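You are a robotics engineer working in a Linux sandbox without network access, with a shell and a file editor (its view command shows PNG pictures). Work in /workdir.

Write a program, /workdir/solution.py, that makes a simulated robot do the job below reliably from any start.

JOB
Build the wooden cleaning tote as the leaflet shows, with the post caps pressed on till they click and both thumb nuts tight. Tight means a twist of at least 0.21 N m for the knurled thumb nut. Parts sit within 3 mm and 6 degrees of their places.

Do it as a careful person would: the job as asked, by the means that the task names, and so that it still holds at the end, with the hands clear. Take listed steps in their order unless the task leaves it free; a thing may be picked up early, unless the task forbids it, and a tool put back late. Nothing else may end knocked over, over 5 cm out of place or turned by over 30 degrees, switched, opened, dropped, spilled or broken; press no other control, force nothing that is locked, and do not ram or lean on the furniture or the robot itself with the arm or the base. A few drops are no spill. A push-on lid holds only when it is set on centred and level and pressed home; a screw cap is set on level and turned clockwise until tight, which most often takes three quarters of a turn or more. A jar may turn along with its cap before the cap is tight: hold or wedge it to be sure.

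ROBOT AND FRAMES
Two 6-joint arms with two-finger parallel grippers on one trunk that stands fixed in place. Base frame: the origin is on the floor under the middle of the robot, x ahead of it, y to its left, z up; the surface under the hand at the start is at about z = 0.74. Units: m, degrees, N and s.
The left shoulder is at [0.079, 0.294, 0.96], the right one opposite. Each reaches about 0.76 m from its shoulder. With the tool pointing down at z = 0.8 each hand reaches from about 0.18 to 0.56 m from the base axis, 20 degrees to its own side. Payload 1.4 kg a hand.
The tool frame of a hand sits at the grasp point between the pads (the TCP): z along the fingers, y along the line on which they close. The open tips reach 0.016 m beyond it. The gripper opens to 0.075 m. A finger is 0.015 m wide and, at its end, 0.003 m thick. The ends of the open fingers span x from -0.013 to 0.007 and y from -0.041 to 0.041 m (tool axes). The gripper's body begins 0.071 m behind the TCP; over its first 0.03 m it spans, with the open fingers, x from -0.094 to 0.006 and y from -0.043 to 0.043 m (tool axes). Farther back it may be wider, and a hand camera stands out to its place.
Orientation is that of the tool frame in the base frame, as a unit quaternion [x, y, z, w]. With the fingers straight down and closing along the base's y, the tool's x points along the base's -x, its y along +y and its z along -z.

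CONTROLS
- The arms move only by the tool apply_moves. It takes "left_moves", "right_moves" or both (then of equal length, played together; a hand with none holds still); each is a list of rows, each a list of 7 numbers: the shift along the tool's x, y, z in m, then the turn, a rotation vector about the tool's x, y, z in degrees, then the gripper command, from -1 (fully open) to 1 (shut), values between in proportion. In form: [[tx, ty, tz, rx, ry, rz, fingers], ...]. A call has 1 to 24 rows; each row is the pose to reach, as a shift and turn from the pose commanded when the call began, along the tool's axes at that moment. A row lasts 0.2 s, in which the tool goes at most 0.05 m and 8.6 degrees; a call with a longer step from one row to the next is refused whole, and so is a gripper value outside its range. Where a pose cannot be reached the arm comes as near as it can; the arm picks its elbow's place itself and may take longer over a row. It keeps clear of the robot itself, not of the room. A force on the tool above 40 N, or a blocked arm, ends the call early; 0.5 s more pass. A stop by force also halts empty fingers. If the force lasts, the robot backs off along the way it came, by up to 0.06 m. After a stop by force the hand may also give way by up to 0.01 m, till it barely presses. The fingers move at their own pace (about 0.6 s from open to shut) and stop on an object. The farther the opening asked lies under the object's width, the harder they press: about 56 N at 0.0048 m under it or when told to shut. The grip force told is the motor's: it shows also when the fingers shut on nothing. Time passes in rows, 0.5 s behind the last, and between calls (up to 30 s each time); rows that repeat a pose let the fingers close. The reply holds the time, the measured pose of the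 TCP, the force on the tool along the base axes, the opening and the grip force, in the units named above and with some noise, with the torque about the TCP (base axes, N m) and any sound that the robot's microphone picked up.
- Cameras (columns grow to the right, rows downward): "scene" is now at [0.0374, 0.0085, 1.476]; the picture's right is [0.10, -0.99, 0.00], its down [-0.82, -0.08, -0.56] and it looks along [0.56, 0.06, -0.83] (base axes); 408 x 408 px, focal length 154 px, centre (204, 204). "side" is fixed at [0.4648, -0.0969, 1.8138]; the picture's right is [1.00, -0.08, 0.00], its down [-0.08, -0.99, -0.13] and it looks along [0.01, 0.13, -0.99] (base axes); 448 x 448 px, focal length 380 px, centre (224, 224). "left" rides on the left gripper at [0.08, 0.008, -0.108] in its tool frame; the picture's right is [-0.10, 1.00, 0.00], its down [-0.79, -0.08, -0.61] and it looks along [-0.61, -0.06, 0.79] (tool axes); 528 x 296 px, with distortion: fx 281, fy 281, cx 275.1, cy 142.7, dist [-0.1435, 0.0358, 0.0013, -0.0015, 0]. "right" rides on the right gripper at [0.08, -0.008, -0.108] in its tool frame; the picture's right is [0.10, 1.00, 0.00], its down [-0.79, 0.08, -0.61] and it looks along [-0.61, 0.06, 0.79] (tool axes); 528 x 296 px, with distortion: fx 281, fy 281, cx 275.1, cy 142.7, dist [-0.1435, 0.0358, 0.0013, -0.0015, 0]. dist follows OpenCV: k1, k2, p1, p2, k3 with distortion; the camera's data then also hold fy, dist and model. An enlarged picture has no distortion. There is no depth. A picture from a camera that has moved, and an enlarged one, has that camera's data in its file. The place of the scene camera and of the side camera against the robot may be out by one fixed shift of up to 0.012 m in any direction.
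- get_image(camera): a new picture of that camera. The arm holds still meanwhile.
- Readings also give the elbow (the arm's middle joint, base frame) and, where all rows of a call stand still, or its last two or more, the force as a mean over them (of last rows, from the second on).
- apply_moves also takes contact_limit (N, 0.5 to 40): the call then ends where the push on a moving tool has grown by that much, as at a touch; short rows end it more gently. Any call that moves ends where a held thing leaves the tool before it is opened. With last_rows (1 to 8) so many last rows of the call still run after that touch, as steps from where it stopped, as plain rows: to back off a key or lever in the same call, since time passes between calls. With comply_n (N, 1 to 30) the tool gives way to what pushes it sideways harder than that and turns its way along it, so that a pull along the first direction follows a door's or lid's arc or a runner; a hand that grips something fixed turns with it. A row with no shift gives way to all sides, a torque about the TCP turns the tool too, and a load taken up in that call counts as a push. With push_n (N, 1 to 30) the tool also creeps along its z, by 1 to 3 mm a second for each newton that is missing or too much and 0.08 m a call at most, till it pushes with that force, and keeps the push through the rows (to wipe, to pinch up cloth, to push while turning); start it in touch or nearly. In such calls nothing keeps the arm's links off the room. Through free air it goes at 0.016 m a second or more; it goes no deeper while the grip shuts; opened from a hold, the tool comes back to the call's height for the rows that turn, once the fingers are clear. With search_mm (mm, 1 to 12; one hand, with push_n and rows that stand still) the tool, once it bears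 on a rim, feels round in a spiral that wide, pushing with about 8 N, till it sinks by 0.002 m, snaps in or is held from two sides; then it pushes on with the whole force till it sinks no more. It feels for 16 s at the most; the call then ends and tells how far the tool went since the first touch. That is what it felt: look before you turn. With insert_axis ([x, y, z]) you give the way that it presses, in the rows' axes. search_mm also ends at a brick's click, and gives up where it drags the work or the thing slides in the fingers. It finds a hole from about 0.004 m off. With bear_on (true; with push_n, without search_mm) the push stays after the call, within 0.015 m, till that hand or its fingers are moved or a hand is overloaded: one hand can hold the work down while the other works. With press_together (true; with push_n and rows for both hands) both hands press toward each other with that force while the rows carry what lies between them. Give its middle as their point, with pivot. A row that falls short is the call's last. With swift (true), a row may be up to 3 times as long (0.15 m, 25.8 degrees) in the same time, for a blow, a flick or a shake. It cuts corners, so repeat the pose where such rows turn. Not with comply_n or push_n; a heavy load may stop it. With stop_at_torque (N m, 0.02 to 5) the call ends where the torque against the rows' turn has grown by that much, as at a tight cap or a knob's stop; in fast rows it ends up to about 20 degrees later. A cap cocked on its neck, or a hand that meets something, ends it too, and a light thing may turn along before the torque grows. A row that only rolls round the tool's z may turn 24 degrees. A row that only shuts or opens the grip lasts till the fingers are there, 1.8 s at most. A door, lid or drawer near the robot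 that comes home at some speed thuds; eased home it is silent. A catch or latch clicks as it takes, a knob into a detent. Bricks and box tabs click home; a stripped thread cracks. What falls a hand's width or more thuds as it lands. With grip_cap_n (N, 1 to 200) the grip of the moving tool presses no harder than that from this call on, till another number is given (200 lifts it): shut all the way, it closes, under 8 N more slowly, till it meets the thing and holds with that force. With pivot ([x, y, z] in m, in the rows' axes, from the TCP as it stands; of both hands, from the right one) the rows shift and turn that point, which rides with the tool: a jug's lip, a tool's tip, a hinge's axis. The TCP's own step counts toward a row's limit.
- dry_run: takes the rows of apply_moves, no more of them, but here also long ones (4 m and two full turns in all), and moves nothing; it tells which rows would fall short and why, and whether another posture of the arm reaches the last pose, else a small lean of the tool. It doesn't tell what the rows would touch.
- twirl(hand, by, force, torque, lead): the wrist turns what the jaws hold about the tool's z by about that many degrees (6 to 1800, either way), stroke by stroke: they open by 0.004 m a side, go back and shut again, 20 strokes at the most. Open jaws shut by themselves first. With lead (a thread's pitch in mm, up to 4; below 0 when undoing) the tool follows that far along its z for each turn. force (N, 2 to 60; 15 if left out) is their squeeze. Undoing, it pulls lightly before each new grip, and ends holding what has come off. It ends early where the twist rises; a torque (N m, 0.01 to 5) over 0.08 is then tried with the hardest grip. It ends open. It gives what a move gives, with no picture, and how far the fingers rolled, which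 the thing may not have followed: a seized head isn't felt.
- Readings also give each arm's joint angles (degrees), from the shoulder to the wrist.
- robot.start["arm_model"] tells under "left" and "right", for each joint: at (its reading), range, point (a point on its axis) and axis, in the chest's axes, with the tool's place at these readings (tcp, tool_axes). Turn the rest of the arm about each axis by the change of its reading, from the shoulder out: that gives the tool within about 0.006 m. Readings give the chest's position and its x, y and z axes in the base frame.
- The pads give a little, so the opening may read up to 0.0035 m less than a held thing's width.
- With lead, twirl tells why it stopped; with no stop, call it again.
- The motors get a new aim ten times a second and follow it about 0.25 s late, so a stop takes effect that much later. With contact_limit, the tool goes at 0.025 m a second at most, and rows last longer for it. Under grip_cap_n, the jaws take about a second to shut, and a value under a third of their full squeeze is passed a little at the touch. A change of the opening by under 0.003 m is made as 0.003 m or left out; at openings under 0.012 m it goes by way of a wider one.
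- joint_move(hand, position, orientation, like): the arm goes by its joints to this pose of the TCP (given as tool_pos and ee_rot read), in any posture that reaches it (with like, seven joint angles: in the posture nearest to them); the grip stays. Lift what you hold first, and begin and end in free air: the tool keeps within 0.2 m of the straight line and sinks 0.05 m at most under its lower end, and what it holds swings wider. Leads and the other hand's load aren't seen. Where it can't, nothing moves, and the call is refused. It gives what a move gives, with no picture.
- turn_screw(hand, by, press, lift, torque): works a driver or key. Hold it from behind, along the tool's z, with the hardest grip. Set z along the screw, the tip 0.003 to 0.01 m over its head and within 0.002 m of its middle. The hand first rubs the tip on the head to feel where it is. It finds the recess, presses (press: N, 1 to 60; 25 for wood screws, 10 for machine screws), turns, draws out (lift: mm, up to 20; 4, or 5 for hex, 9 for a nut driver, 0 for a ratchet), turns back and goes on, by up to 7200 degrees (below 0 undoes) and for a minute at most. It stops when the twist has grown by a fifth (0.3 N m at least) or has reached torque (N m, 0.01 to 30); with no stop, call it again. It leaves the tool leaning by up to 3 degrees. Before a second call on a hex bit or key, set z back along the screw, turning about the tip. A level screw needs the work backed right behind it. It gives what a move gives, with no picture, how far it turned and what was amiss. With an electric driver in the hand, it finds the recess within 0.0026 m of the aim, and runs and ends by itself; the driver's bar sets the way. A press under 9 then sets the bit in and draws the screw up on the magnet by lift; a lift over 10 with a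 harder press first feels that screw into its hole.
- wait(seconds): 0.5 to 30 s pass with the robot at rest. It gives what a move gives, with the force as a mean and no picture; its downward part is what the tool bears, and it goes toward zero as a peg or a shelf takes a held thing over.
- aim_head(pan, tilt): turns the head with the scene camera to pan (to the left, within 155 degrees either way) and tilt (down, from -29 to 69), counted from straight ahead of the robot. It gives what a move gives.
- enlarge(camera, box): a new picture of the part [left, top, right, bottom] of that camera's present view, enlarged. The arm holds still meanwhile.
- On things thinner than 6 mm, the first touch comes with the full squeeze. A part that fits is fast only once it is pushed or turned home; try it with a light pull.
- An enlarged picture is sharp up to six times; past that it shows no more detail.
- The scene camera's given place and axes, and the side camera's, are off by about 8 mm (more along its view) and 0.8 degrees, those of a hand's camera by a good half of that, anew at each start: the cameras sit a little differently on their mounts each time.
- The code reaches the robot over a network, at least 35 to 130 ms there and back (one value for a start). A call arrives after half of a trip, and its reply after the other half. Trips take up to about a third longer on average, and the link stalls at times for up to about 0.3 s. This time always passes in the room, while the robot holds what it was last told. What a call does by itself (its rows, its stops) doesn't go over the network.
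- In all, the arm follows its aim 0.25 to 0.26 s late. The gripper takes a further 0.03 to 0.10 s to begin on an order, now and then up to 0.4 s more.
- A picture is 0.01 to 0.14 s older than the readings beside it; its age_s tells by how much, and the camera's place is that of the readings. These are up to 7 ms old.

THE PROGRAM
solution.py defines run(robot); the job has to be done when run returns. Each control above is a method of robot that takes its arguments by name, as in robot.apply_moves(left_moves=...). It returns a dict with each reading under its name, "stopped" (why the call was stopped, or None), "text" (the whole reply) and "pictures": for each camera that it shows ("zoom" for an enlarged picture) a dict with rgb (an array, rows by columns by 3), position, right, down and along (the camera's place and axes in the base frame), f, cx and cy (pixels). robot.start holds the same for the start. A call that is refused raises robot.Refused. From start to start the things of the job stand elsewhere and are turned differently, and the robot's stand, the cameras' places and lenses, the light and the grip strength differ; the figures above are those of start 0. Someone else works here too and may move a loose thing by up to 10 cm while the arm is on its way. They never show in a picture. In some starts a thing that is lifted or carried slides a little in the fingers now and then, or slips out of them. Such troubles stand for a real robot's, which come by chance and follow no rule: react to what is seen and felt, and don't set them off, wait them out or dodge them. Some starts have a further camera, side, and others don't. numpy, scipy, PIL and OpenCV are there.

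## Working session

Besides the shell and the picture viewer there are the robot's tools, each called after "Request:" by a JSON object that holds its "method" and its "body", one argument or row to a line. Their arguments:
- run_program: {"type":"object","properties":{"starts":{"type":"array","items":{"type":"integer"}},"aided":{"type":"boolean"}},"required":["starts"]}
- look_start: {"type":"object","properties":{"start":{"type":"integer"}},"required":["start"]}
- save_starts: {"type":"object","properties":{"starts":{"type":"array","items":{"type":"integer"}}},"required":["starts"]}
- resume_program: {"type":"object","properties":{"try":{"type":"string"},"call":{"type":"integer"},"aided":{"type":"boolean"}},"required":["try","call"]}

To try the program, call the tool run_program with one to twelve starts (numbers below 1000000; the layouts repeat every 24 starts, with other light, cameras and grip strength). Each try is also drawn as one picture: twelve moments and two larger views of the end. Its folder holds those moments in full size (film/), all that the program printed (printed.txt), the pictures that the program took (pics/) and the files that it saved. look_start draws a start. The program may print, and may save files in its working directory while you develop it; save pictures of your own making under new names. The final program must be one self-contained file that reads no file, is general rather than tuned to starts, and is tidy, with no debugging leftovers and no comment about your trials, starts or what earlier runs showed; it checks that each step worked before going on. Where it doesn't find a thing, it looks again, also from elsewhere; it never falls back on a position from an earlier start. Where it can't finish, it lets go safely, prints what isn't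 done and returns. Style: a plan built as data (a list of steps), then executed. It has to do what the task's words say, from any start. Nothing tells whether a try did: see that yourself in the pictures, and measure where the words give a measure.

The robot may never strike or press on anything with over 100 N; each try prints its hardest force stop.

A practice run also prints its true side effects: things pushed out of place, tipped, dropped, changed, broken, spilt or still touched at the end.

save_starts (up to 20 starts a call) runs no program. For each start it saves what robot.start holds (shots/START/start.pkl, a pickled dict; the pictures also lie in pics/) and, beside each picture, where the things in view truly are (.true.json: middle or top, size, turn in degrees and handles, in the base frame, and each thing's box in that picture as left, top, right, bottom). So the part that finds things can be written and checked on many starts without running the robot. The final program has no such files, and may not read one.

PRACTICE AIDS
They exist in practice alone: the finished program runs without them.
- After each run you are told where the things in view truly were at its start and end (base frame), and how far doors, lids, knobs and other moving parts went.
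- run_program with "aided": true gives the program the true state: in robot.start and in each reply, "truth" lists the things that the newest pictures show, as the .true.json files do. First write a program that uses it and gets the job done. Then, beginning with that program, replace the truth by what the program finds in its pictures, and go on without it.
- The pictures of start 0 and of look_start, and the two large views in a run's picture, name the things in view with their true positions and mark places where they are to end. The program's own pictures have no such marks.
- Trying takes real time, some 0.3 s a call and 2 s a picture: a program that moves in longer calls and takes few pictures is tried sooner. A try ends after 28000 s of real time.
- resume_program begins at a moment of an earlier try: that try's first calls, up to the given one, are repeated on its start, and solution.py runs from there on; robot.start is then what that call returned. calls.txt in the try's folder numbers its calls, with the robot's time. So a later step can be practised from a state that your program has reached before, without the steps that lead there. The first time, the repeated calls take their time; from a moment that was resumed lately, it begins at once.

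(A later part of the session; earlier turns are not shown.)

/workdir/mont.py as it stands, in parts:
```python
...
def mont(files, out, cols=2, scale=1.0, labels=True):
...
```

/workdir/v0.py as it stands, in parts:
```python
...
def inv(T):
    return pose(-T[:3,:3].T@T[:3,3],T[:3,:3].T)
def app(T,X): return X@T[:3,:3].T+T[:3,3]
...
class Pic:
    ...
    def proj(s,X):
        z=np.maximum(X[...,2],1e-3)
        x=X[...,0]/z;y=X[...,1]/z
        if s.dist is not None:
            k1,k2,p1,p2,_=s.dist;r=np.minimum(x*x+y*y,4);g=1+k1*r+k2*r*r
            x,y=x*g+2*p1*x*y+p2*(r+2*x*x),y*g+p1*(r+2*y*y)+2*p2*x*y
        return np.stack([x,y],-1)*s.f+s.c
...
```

```bash
cd /workdir && ls && wc -l *.py && cat kinlib.py explib.py
```

```text
a1.py
a2.py
a3.py
a4.py
a5.py
exp.py
explib.py
kin.py
kinlib.py
mont.py
pics
runs
shots
solution.py
start0
tmp
v0.py
   32 a1.py
   31 a2.py
   28 a3.py
   28 a4.py
   28 a5.py
   44 exp.py
   42 explib.py
   50 kin.py
   32 kinlib.py
   17 mont.py
  118 solution.py
  162 v0.py
  612 total

from scipy.spatial.transform import Rotation as Rot
IDX=[0,1,3,4,5,6]
def rot(ax,a):
    return Rot.from_rotvec(np.asarray(ax)*a).as_matrix()
class Kin:
    def __init__(s,start,side):
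        m=start['arm_model'][side]
        c=np.array(start['chest position'])
        s.q0=np.radians(np.array(m['at'])[IDX]); s.lim=np.radians(np.array(m['range'])[IDX])
        s.pt=np.array(m['point'])[IDX]+c; s.ax=np.array(m['axis'])[IDX]; s.ax/=np.linalg.norm(s.ax,axis=1)[:,None]
        s.T0=np.eye(4); u,_,v=np.linalg.svd(np.array(m['tool_axes']).T); s.T0[:3,:3]=u@v; s.T0[:3,3]=np.array(m['tcp'])+c
    def fk(s,q,jac=False):
        T=np.eye(4); A=[];P=[]
        for i in range(6):
            A.append(T[:3,:3]@s.ax[i]); P.append(T[:3,:3]@s.pt[i]+T[:3,3])
            M=np.eye(4); M[:3,:3]=rot(s.ax[i],q[i]-s.q0[i]); M[:3,3]=s.pt[i]-M[:3,:3]@s.pt[i]
            T=T@M
        T=T@s.T0
        if jac:
            A=np.array(A);P=np.array(P)
            return T,np.vstack([np.cross(A,T[:3,3]-P).T,A.T]),A,P
        return T
    def ik(s,T,q=None):
        q=s.q0.copy() if q is None else q.copy()
        for i in range(60):
            C,J,_,_=s.fk(q,True)
            e=np.r_[T[:3,3]-C[:3,3],Rot.from_matrix(T[:3,:3]@C[:3,:3].T).as_rotvec()]
            if np.abs(e).max()<1e-6: return q,True
            d=J.T@np.linalg.solve(J@J.T+1e-5*np.eye(6),e)
            q=q+d*min(1,0.4/np.abs(d).max())
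        return q,False
import numpy as np, cv2, time, pickle
from scipy.spatial.transform import Rotation as Rot
np.set_printoptions(precision=4,suppress=True,linewidth=200)
def pose(p,R):
    T=np.eye(4);T[:3,:3]=R;T[:3,3]=p;return T
def down(yaw=0,tilt=0,roll=0):
    return Rot.from_euler('z',yaw,degrees=True).as_matrix()@np.diag([-1,1,-1.])@Rot.from_euler('y',-tilt,degrees=True).as_matrix()@Rot.from_euler('x',roll,degrees=True).as_matrix()
class A:
    def __init__(s,robot,side):
        s.robot=robot;s.side=side;s.r=robot.start;s.cmd=s.read();s.g=-1 if s.r[side+'_finger_gap']>0.07 else 1
    def read(s):
        return pose(s.r[s.side+'_tool_pos'],Rot.from_quat(s.r[s.side+'_ee_rot']).as_matrix())
    def rel(s,D,step=0.03,astep=7,**kw):
        t=D[:3,3];rv=Rot.from_matrix(D[:3,:3]).as_rotvec(degrees=True)
        n=max(1,int(np.ceil(max(np.linalg.norm(t)/step,np.linalg.norm(rv)/astep))))
        if n>24:
            H=pose(t/2,Rot.from_rotvec(rv/2,degrees=True).as_matrix())
            s.rel(H,step,astep,**kw); return s.rel(np.linalg.inv(H)@D,step,astep,**kw)
        rows=[[*map(float,t*k/n),*map(float,rv*k/n),s.g] for k in range(1,n+1)]
        s.r=s.robot.apply_moves(**{s.side+'_moves':rows},**kw)
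        s.cmd=s.cmd@D
        if s.r['stopped']: print('STOPPED',s.r['stopped']); s.cmd=s.read()
        return s.r
    def go(s,p,R,**kw):
        return s.rel(np.linalg.inv(s.cmd)@pose(p,R),**kw)
    def grip(s,g,**kw):
        s.g=g; s.r=s.robot.apply_moves(**{s.side+'_moves':[[0,0,0,0,0,0,g]]},**kw); return s.r
    def show(s,tag=''):
        r=s.r;k=s.side
        print(tag,r['t'],r[k+'_tool_pos'],r[k+'_ee_rot'],'F',r[k+'_ft_force'],'q',r[k+'_joint angles'],'gap',r[k+'_finger_gap'],r[k+'_grip_force'],r['stopped'])
LOG=[]
def snap(robot,name,cam,box=None,arm=None):
    r=robot.get_image(camera=cam) if box is None else robot.enlarge(camera=cam,box=box)
    p=r['pictures'][cam if box is None else 'zoom']
    cv2.imwrite(name+'.png',p['rgb'][:,:,::-1])
    rd={k:v for k,v in arm.r.items() if k not in('text','pictures','truth')} if arm else None
    LOG.append(dict(name=name,cam=cam,pic=p,read=rd,truth=r.get('truth'),cmd=arm.cmd.copy() if arm else None))
    pickle.dump(LOG,open('log.pkl','wb'))
    return p
def proj(p,X):
    d=np.asarray(X)-p['position']; z=d@p['along']
    return np.stack([p['cx']+p['f']*(d@p['right'])/z,p['cy']+p['f']*(d@p['down'])/z],-1)
```

```bash
cd /workdir && cat v0.py && cat exp.py && cat mont.py
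```

```text
import numpy as np, cv2
from scipy.spatial.transform import Rotation as Rot
def pose(p=(0,0,0),R=None):
    T=np.eye(4);T[:3,3]=p
    if R is not None:T[:3,:3]=R
    return T
def inv(T):
    return pose(-T[:3,:3].T@T[:3,3],T[:3,:3].T)
def app(T,X): return X@T[:3,:3].T+T[:3,3]
def rotv(v): return Rot.from_rotvec(v).as_matrix()
def ortho(R):
    u,_,v=np.linalg.svd(R);return u@v
class Pic:
    def __init__(s,p):
        s.rgb=p['rgb'];s.h,s.w=s.rgb.shape[:2]
        s.f=p['f'];s.c=np.array([p['cx'],p['cy']])-0.5
        s.dist=np.array(p['dist']) if 'dist' in p else None
        s.T=pose(p['position'],ortho(np.array([p['right'],p['down'],p['along']]).T))
        x=cv2.GaussianBlur(s.rgb.astype(np.float32),(0,0),0.7)
        s.feat=np.log(x+25);s.lin=x
    def proj(s,X):
        z=np.maximum(X[...,2],1e-3)
        x=X[...,0]/z;y=X[...,1]/z
        if s.dist is not None:
            k1,k2,p1,p2,_=s.dist;r=np.minimum(x*x+y*y,4);g=1+k1*r+k2*r*r
            x,y=x*g+2*p1*x*y+p2*(r+2*x*x),y*g+p1*(r+2*y*y)+2*p2*x*y
        return np.stack([x,y],-1)*s.f+s.c
class Shape:
    def __init__(s): s.lines=[];s.arcs=[];s.boxes=[];s.tubes=[]
    def loop(s,pts,z):
        for a,b in zip(pts,np.roll(pts,-1,0)): s.lines.append(((*a,z),(*b,z)))
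    def prism(s,pts,z0,z1):
        s.loop(pts,z0);s.loop(pts,z1)
        for a in pts:s.lines.append(((*a,z0),(*a,z1)))
    def box(s,x0,x1,y0,y1,z0,z1): s.boxes.append(((min(x0,x1),min(y0,y1),z0),(max(x0,x1),max(y0,y1),z1)))
    def tube(s,x,y,r,z0,z1,rings=(0,1)):
        s.tubes.append((x,y,r,z0,z1))
        for k in rings:s.arcs.append((x,y,(z0,z1)[k],r,0,2*np.pi))
    def counts(s,step):
        return [max(1,int(np.linalg.norm(np.subtract(a,b))/step)) for a,b in s.lines],[max(2,int(a[3]*(a[5]-a[4])/step)) for a in s.arcs],[max(1,int((t[4]-t[3])/step)) for t in s.tubes]
    def samples(s,eye,cnt):
        X=[];D=[]
        for (a,b),n in zip(s.lines,cnt[0]):
            a=np.array(a);b=np.array(b);t=(np.arange(n)+.5)/n
            X.append(a+t[:,None]*(b-a));D.append(np.tile((b-a)/np.linalg.norm(b-a),(n,1)))
        for (x,y,z,r,a0,a1),n in zip(s.arcs,cnt[1]):
            t=a0+(a1-a0)*(np.arange(n)+.5)/n
            X.append(np.c_[x+r*np.cos(t),y+r*np.sin(t),np.full(n,z)]);D.append(np.c_[-np.sin(t),np.cos(t),np.zeros(n)])
        for (x,y,r,z0,z1),n in zip(s.tubes,cnt[2]):
            a=np.arctan2(eye[1]-y,eye[0]-x);b=np.arccos(min(1,r/np.hypot(eye[1]-y,eye[0]-x)))
            z=z0+(z1-z0)*(np.arange(n)+.5)/n
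            for t in(a-b,a+b):
                X.append(np.c_[np.full(n,x+r*np.cos(t)),np.full(n,y+r*np.sin(t)),z]);D.append(np.tile([0,0,1.],(n,1)))
        return np.vstack(X),np.vstack(D)
    def hides(s,X,eye,shrink=1e-4):
        d=eye-X;d=np.where(np.abs(d)<1e-9,1e-9,d);hid=np.zeros(len(X),bool)
        if s.boxes:
            B=np.array(s.boxes)
            a=(B[None,:,0]+shrink-X[:,None])/d[:,None];b=(B[None,:,1]-shrink-X[:,None])/d[:,None]
            t0=np.minimum(a,b).max(2);t1=np.maximum(a,b).min(2)
            hid|=((t1>np.maximum(t0,0))&(t0<1)).any(1)
        for x,y,r,z0,z1 in s.tubes:
            o=X[:,:2]-(x,y);A=(d[:,:2]**2).sum(1);Bq=(o*d[:,:2]).sum(1);C=(o*o).sum(1)-(r-shrink)**2
            q=Bq*Bq-A*C;sq=np.sqrt(np.maximum(q,0))
            a=(z0+shrink-X[:,2])/d[:,2];b=(z1-shrink-X[:,2])/d[:,2]
            t0=np.maximum((-Bq-sq)/A,np.minimum(a,b));t1=np.minimum((-Bq+sq)/A,np.maximum(a,b))
            hid|=(q>0)&(t1>np.maximum(t0,0))&(t0<1)
        return hid
def addpost(S,x,y,z0,z1,h,g,c):
    q=np.array([(h,g),(h,h),(g,h),(g,c),(-g,c)]);q=np.array([(c,g),(h,g),(h,h),(g,h),(g,c)])
    pts=[]
    for k in range(4):
        pts+=list(q);q=q@np.array([[0,1],[-1,0]])
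    pts=np.array(pts)
    S.loop(pts+(x,y),z0);S.loop(pts+(x,y),z1)
    for a in pts:
        if np.abs(a).max()>h-1e-6:S.lines.append(((*(a+(x,y)),z0),(*(a+(x,y)),z1)))
    S.box(x-c,x+c,y-c,y+c,z0,z1)
    for i in(-1,1):
        for j in(-1,1):S.box(x+i*g,x+i*h,y+j*g,y+j*h,z0,z1)
P0=dict(L=.132,W=.077,T=.012,cr=.008,sx=.11,sy=.055,sh=.013,sd=.004,rr=.003,rt=.094,h=.012,g=.003,c=.007,pt=.088,pr=.006,plt=.165,sr=.004,st=.189,my=.055)
def base(P):
    globals().update({'_'+k:v for k,v in P.items()})
    S=Shape()
    for z in(0,_T):
        for i in(-1,1):
            S.lines.append(((-_L+_cr,i*_W,z),(_L-_cr,i*_W,z)));S.lines.append(((i*_L,-_W+_cr,z),(i*_L,_W-_cr,z)))
        for k,(i,j) in enumerate(((1,1),(-1,1),(-1,-1),(1,-1))):
            S.arcs.append((i*(_L-_cr),j*(_W-_cr),z,_cr,k*np.pi/2,(k+1)*np.pi/2))
    S.box(-_L+_cr,_L-_cr,-_W,_W,0,_T-_sd);S.box(-_L,_L,-_W+_cr,_W-_cr,0,_T-_sd)
    S.box(-_sx+_sh,_sx-_sh,-_W,_W,0,_T);S.box(-_L,_L,-_sy+_sh,_sy-_sh,0,_T)
    for i in(-1,1):
        S.box(i*(_sx+_sh),i*_L,-_W+_cr,_W-_cr,0,_T);S.box(-_L+_cr,_L-_cr,i*(_sy+_sh),i*_W,0,_T)
        for j in(-1,1):
            q=np.array([(1,1),(-1,1),(-1,-1),(1,-1)])*_sh+(i*_sx,j*_sy)
            S.loop(q,_T);S.loop(q,_T-_sd)
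            S.tube(i*_sx,j*_sy,_rr,_T-_sd,_rt,(1,))
        addpost(S,0,i*_my,_T,_pt,_h,_g,_c)
        S.tube(0,i*_my,_pr,_pt,_plt);S.tube(0,i*_my,_sr,_plt,_st,(1,))
    return S
def visible(pic,S,T,cnt,mask=None):
    eye=inv(T)[:3,3];X,D=S.samples(eye,cnt)
    Xc=app(T,X);u=pic.proj(Xc)
    ok=(Xc[:,2]>0.02)&(u[:,0]>2)&(u[:,1]>2)&(u[:,0]<pic.w-3)&(u[:,1]<pic.h-3)
    ok[ok]=~S.hides(X[ok],eye)
    if mask is not None: ok[ok]=~mask[u[ok,1].round().astype(int),u[ok,0].round().astype(int)]
    t=pic.proj(app(T,X+1e-4*D))-u;l=np.linalg.norm(t,axis=1)+1e-12;t/=l[:,None]
    return X,u,np.c_[-t[:,1],t[:,0]],ok
def edges(pic,u,n,R):
    k=np.arange(-R-1,R+1.01,0.5,dtype=np.float32);t=np.c_[n[:,1],-n[:,0]]
    acc=0
    for o in(-1.2,0,1.2):
        m=(u+o*t)[:,None]+k[None,:,None]*n[:,None]
        acc=acc+cv2.remap(pic.lin,m[...,0].astype(np.float32),m[...,1].astype(np.float32),cv2.INTER_LINEAR,borderMode=cv2.BORDER_REPLICATE)
    g=np.linalg.norm(acc[:,2:]-acc[:,:-2],axis=2)/3
    a,b,c=g[:,:-2],g[:,1:-1],g[:,2:]
    peak=(b>a)&(b>=c)
    off=k[2:-2][None]+0.25*(a-c)/np.minimum(a-2*b+c,-1e-9)*peak
    return off,np.where(peak,b/(acc[:,2:-2].mean(2)/3+25),0)
def match(pic,u,n,sig):
    off,g=edges(pic,u,n,int(np.ceil(2.5*sig)))
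    q=g*g/(g*g+0.05**2)
    sc=q*np.exp(-.5*(off/sig)**2);j=sc.argmax(1);i=np.arange(len(u))
    return off[i,j],q[i,j]
def step(T,d,c):
    R=rotv(d[3:]);return pose(R@(T[:3,3]-c)+c+d[:3],R@T[:3,:3])
def jac(pic,T,X,n,c):
    u=pic.proj(app(T,X))
    return np.stack([((pic.proj(app(step(T,e*1e-6,c),X))-u)*n).sum(1)/1e-6 for e in np.eye(6)],1)
def fit(pic,S,T,mask=None,sigs=(4,3,2,2,1.5,1.5,1,1,1),px=3):
    cnt=S.counts(px*np.linalg.norm(T[:3,3])/pic.f)
    for sig in sigs:
        X,u,n,ok=visible(pic,S,T,cnt,mask);X,u,n=X[ok],u[ok],n[ok]
        r,q=match(pic,u,n,sig);c=app(T,X).mean(0);J=jac(pic,T,X,n,c);d=np.zeros(6)
        for _ in range(4):
            w=q/(1+((r-J@d)/(sig*.5))**2)**2
            H=J.T@(J*w[:,None]);d=np.linalg.solve(H+np.diag([1e4]*3+[1e2]*3),J.T@(w*r))
        T=step(T,d,c)
    return T,(q*np.exp(-.5*(r/0.7)**2)).mean()
def coarse(pic,S,T,mask,rng=40):
    gx=cv2.Sobel(pic.feat,-1,1,0)/8;gy=cv2.Sobel(pic.feat,-1,0,1)/8
    G=[]
    for k in range(8):
        a=k*np.pi/8;g=np.linalg.norm(gx*np.cos(a)+gy*np.sin(a),axis=2);h=np.linalg.norm(-gx*np.sin(a)+gy*np.cos(a),axis=2)
        g=np.maximum(g-1.5*h,0);g=g*g/(g*g+.04**2)
        if mask is not None:g[mask]=.15
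        G.append(cv2.copyMakeBorder(cv2.GaussianBlur(g,(0,0),1.0),2*rng,2*rng,2*rng,2*rng,cv2.BORDER_CONSTANT,value=.15))
    G=np.array(G);cnt=S.counts(6*np.linalg.norm(T[:3,3])/pic.f);res=[]
    sh=np.arange(-rng,rng+1,2)
    for roll in np.radians([-4,-2,0,2,4]):
      for sc in(.97,1,1.03):
        T1=step(T,np.r_[T[:3,3]*(sc-1),T[:3,3]/np.linalg.norm(T[:3,3])*roll],T[:3,3])
        X,u,n,ok=visible(pic,S,T1,cnt);u=u[ok].round().astype(int)+2*rng;k=np.round(np.arctan2(n[ok,1],n[ok,0])/(np.pi/8)).astype(int)%8
        sco=G[k[:,None,None],u[:,1,None,None]+sh[None,:,None],u[:,0,None,None]+sh[None,None,:]].mean(0)
        j,i=np.unravel_index(sco.argmax(),sco.shape)
        res.append((sco.max(),step(T1,np.r_[0,0,0,-sh[j]/pic.f,sh[i]/pic.f,0],np.zeros(3))))
    return max(res,key=lambda r:r[0])
def draw(pic,S,T,scale=2,im=None,mask=None,col=(0,255,0)):
    if im is None: im=cv2.resize(pic.rgb[:,:,::-1],None,fx=scale,fy=scale,interpolation=cv2.INTER_CUBIC)
    X,u,n,ok=visible(pic,S,T,S.counts(2.5*np.linalg.norm(T[:3,3])/pic.f),mask)
    for p in ((u[ok]+.5)*scale).astype(int): im[p[1],p[0]]=col
    return im
import sys
def run(robot):
    sys.stdout=open('out.txt','w',buffering=1)
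    arms={'left':A(robot,'left'),'right':A(robot,'right')}
    K={s:Kin(robot.start,s) for s in arms}
    def qof(a): return np.radians(np.array(a.r[a.side+'_joint angles'])[IDX])
    def goq(a,q):
        q0=qof(a);n=int(np.abs(q-q0).max()/0.12)+1;rows=[];C=np.linalg.inv(a.cmd)
        for k in range(1,n+1):
            T=K[a.side].fk(q0+(q-q0)*k/n);D=C@T
            rows.append(T)
        prev=a.cmd;path=[]
        for T in rows:
            D=np.linalg.inv(prev)@T;rv=Rot.from_matrix(D[:3,:3]).as_rotvec();m=int(max(np.linalg.norm(D[:3,3])/.045,np.linalg.norm(rv)/.14))+1
            path+=[prev@pose(D[:3,3]*j/m,Rot.from_rotvec(rv*j/m).as_matrix()) for j in range(1,m+1)];prev=T
        for i in range(0,len(path),12):
            C=np.linalg.inv(a.cmd)
            a.r=robot.apply_moves(**{a.side+'_moves':[[*(C@T)[:3,3],*Rot.from_matrix((C@T)[:3,:3]).as_rotvec(degrees=True),a.g] for T in path[i:i+12]]});a.cmd=path[i:i+12][-1]
    park=np.radians([-85,-3,108,75,90,0])
    for a in arms.values(): goq(a,park);a.show('park')
    r=robot.aim_head(pan=0,tilt=61)
    sc=snap(robot,'scene','scene');f=sc['f']
    for j,v in enumerate((-.17,.15)):
        for i,u in enumerate((-.6,-.2,.2,.6)):
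            h=.235
            snap(robot,'t%d%d'%(j,i),'scene',[round(204+f*(u-h)),round(204+f*(v-h)),round(204+f*(u+h)),round(204+f*(v+h))])
    B=[t for t in robot.start['truth'] if t['name']=='tote base'][0];c=np.r_[B['centre'][:2],0.76]
    rng=np.random.default_rng(int(c[0]*1000))
    for s,a in arms.items():
        sg=1 if s=='left' else -1
        q,_=K[s].ik(pose([0.33,sg*0.26,0.955],down(0,0)));goq(a,q)
        for g in(0.8,0,-1):
            a.grip(g);snap(robot,'f%s%d'%(s[0],g*10),s,arm=a)
            if g>=0: snap(robot,'f%s%dz'%(s[0],g*10),s,[140,80,410,230],arm=a)
        n=0
        for _ in range(20000):
            q=np.radians([rng.uniform(-30,85),rng.uniform(-20,55),rng.uniform(35,130),rng.uniform(35,86),rng.uniform(65,115),rng.uniform(-90,90)])
            T=K[s].fk(q);p=T[:3,3]
            if not(0.965<p[2]<1.02) or T[2,2]>-0.85 or p[0]<0.2 or p[0]>0.5:continue
            d=T[:3,:3].T@(c-p)-[0.08,0,-0.108];ang=np.degrees(np.arctan2(-d[0],d[2]))
            if not(18<ang<40) or abs(d[1])>0.35*np.linalg.norm(d):continue
            goq(a,q);a.show();snap(robot,'c%s%02d'%(s[0],n),s,arm=a);n+=1
            if n==8:break
        goq(a,park)
import sys, cv2, numpy as np
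def mont(files, out, cols=2, scale=1.0, labels=True):
    ims=[]
    for f in files:
        im=cv2.imread(f) if isinstance(f,str) else f
        if im is None: continue
        im=cv2.resize(im,None,fx=scale,fy=scale,interpolation=cv2.INTER_CUBIC if scale>1 else cv2.INTER_AREA)
        if labels and isinstance(f,str): cv2.putText(im,'/'.join(f.split('/')[-3:])[-34:],(2,12),0,0.4,(0,255,255),1)
        ims.append(im)
    h=max(i.shape[0] for i in ims); w=max(i.shape[1] for i in ims)
    rows=(len(ims)+cols-1)//cols
    M=np.zeros((rows*h,cols*w,3),np.uint8)
    for k,i in enumerate(ims):
        r,c=divmod(k,cols); M[r*h:r*h+i.shape[0],c*w:c*w+i.shape[1]]=i
    cv2.imwrite(out,M)
if __name__=='__main__':
    mont(sys.argv[4:],sys.argv[1],int(sys.argv[2]),float(sys.argv[3]))
```

View /workdir/start0/pics/000_scene.png

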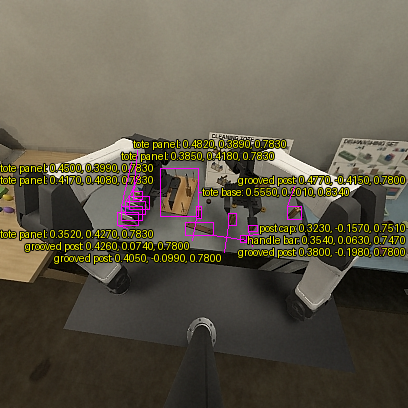

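```bash
cd /workdir && ls runs/007_start0 && python3 mont.py tmp/m.png 4 1.0 runs/007_start0/t0?.png runs/007_start0/t1?.png
```

```text
calls.txt
cl00.png
cl01.png
cl02.png
cl03.png
cl04.png
cl05.png
cl06.png
cl07.png
cr00.png
cr01.png
cr02.png
cr03.png
cr04.png
cr05.png
cr06.png
cr07.png
film
film.png
fl-10.png
fl0.png
fl0z.png
fl8.png
fl8z.png
fr-10.png
fr0.png
fr0z.png
fr8.png
fr8z.png
log.pkl
out.txt
pics
printed.txt
scene.png
solution.py
t00.png
t01.png
t02.png
t03.png
t10.png
t11.png
t12.png
t13.png
```

View /workdir/tmp/m.png

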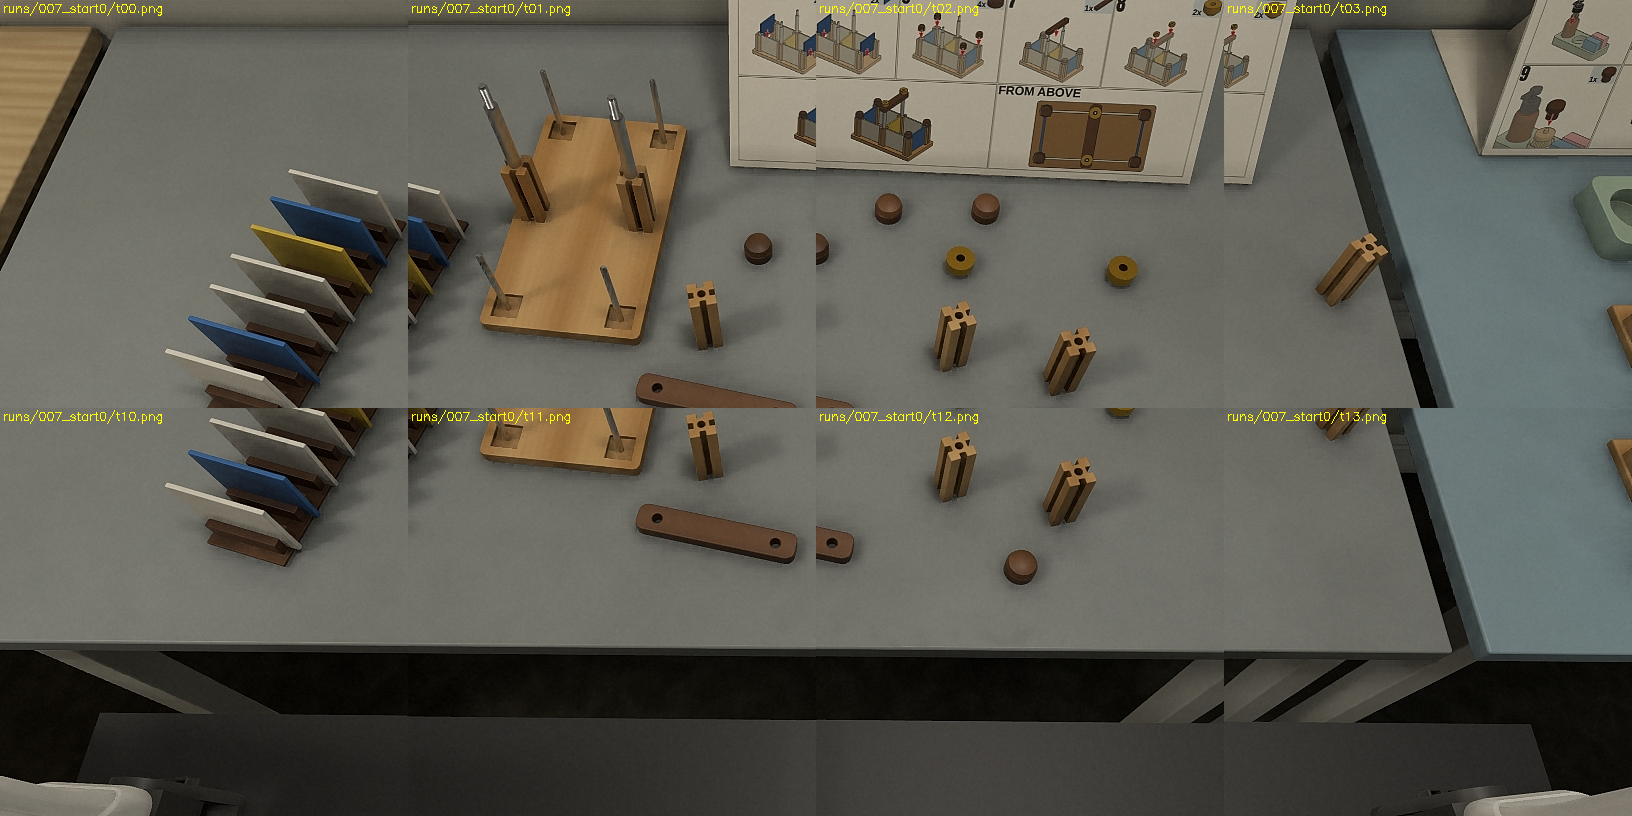

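```bash
cd /workdir && cat > tmp/stitch.py <<'E'
import pickle,sys,cv2,numpy as np
sys.path.insert(0,'.')
from v0 import *
ims=[]
for s in [0,2,3,4,5,6,7,8,9,10,11]:
    L=pickle.load(open(f'runs/007_start{s}/log.pkl','rb'))
    xs=np.arange(0.80,0.10,-0.0016);ys=np.arange(0.62,-0.62,-0.0016)
    G=np.stack([*np.meshgrid(xs,ys,indexing='ij'),np.full((len(xs),len(ys)),0.75)],-1)
    out=np.zeros(G.shape,np.uint8)
    for e in L:
        if e['name'][0]=='t' or e['name']=='scene':
            p=Pic(e['pic']);u=p.proj(app(inv(p.T),G)).astype(np.float32)
            ok=(u>=0).all(-1)&(u<=407).all(-1)
            out[ok]=cv2.remap(p.rgb,u[...,0],u[...,1],cv2.INTER_LINEAR)[ok]
    out=out[:,:,::-1].copy();cv2.putText(out,str(s),(5,25),0,1,(0,255,255),2)
    for sg in(1,-1):
        for r in(.48,): cv2.circle(out,(int((0.62-sg*.3)/.0016),int((0.8-.06)/.0016)),int(r/.0016),(0,255,0),1)
    ims.append(out)
from mont import mont
mont(ims[:6],'tmp/m.png',2);mont(ims[6:],'tmp/m2.png',2)
E
python3 tmp/stitch.py
```

```text
(no output)
```

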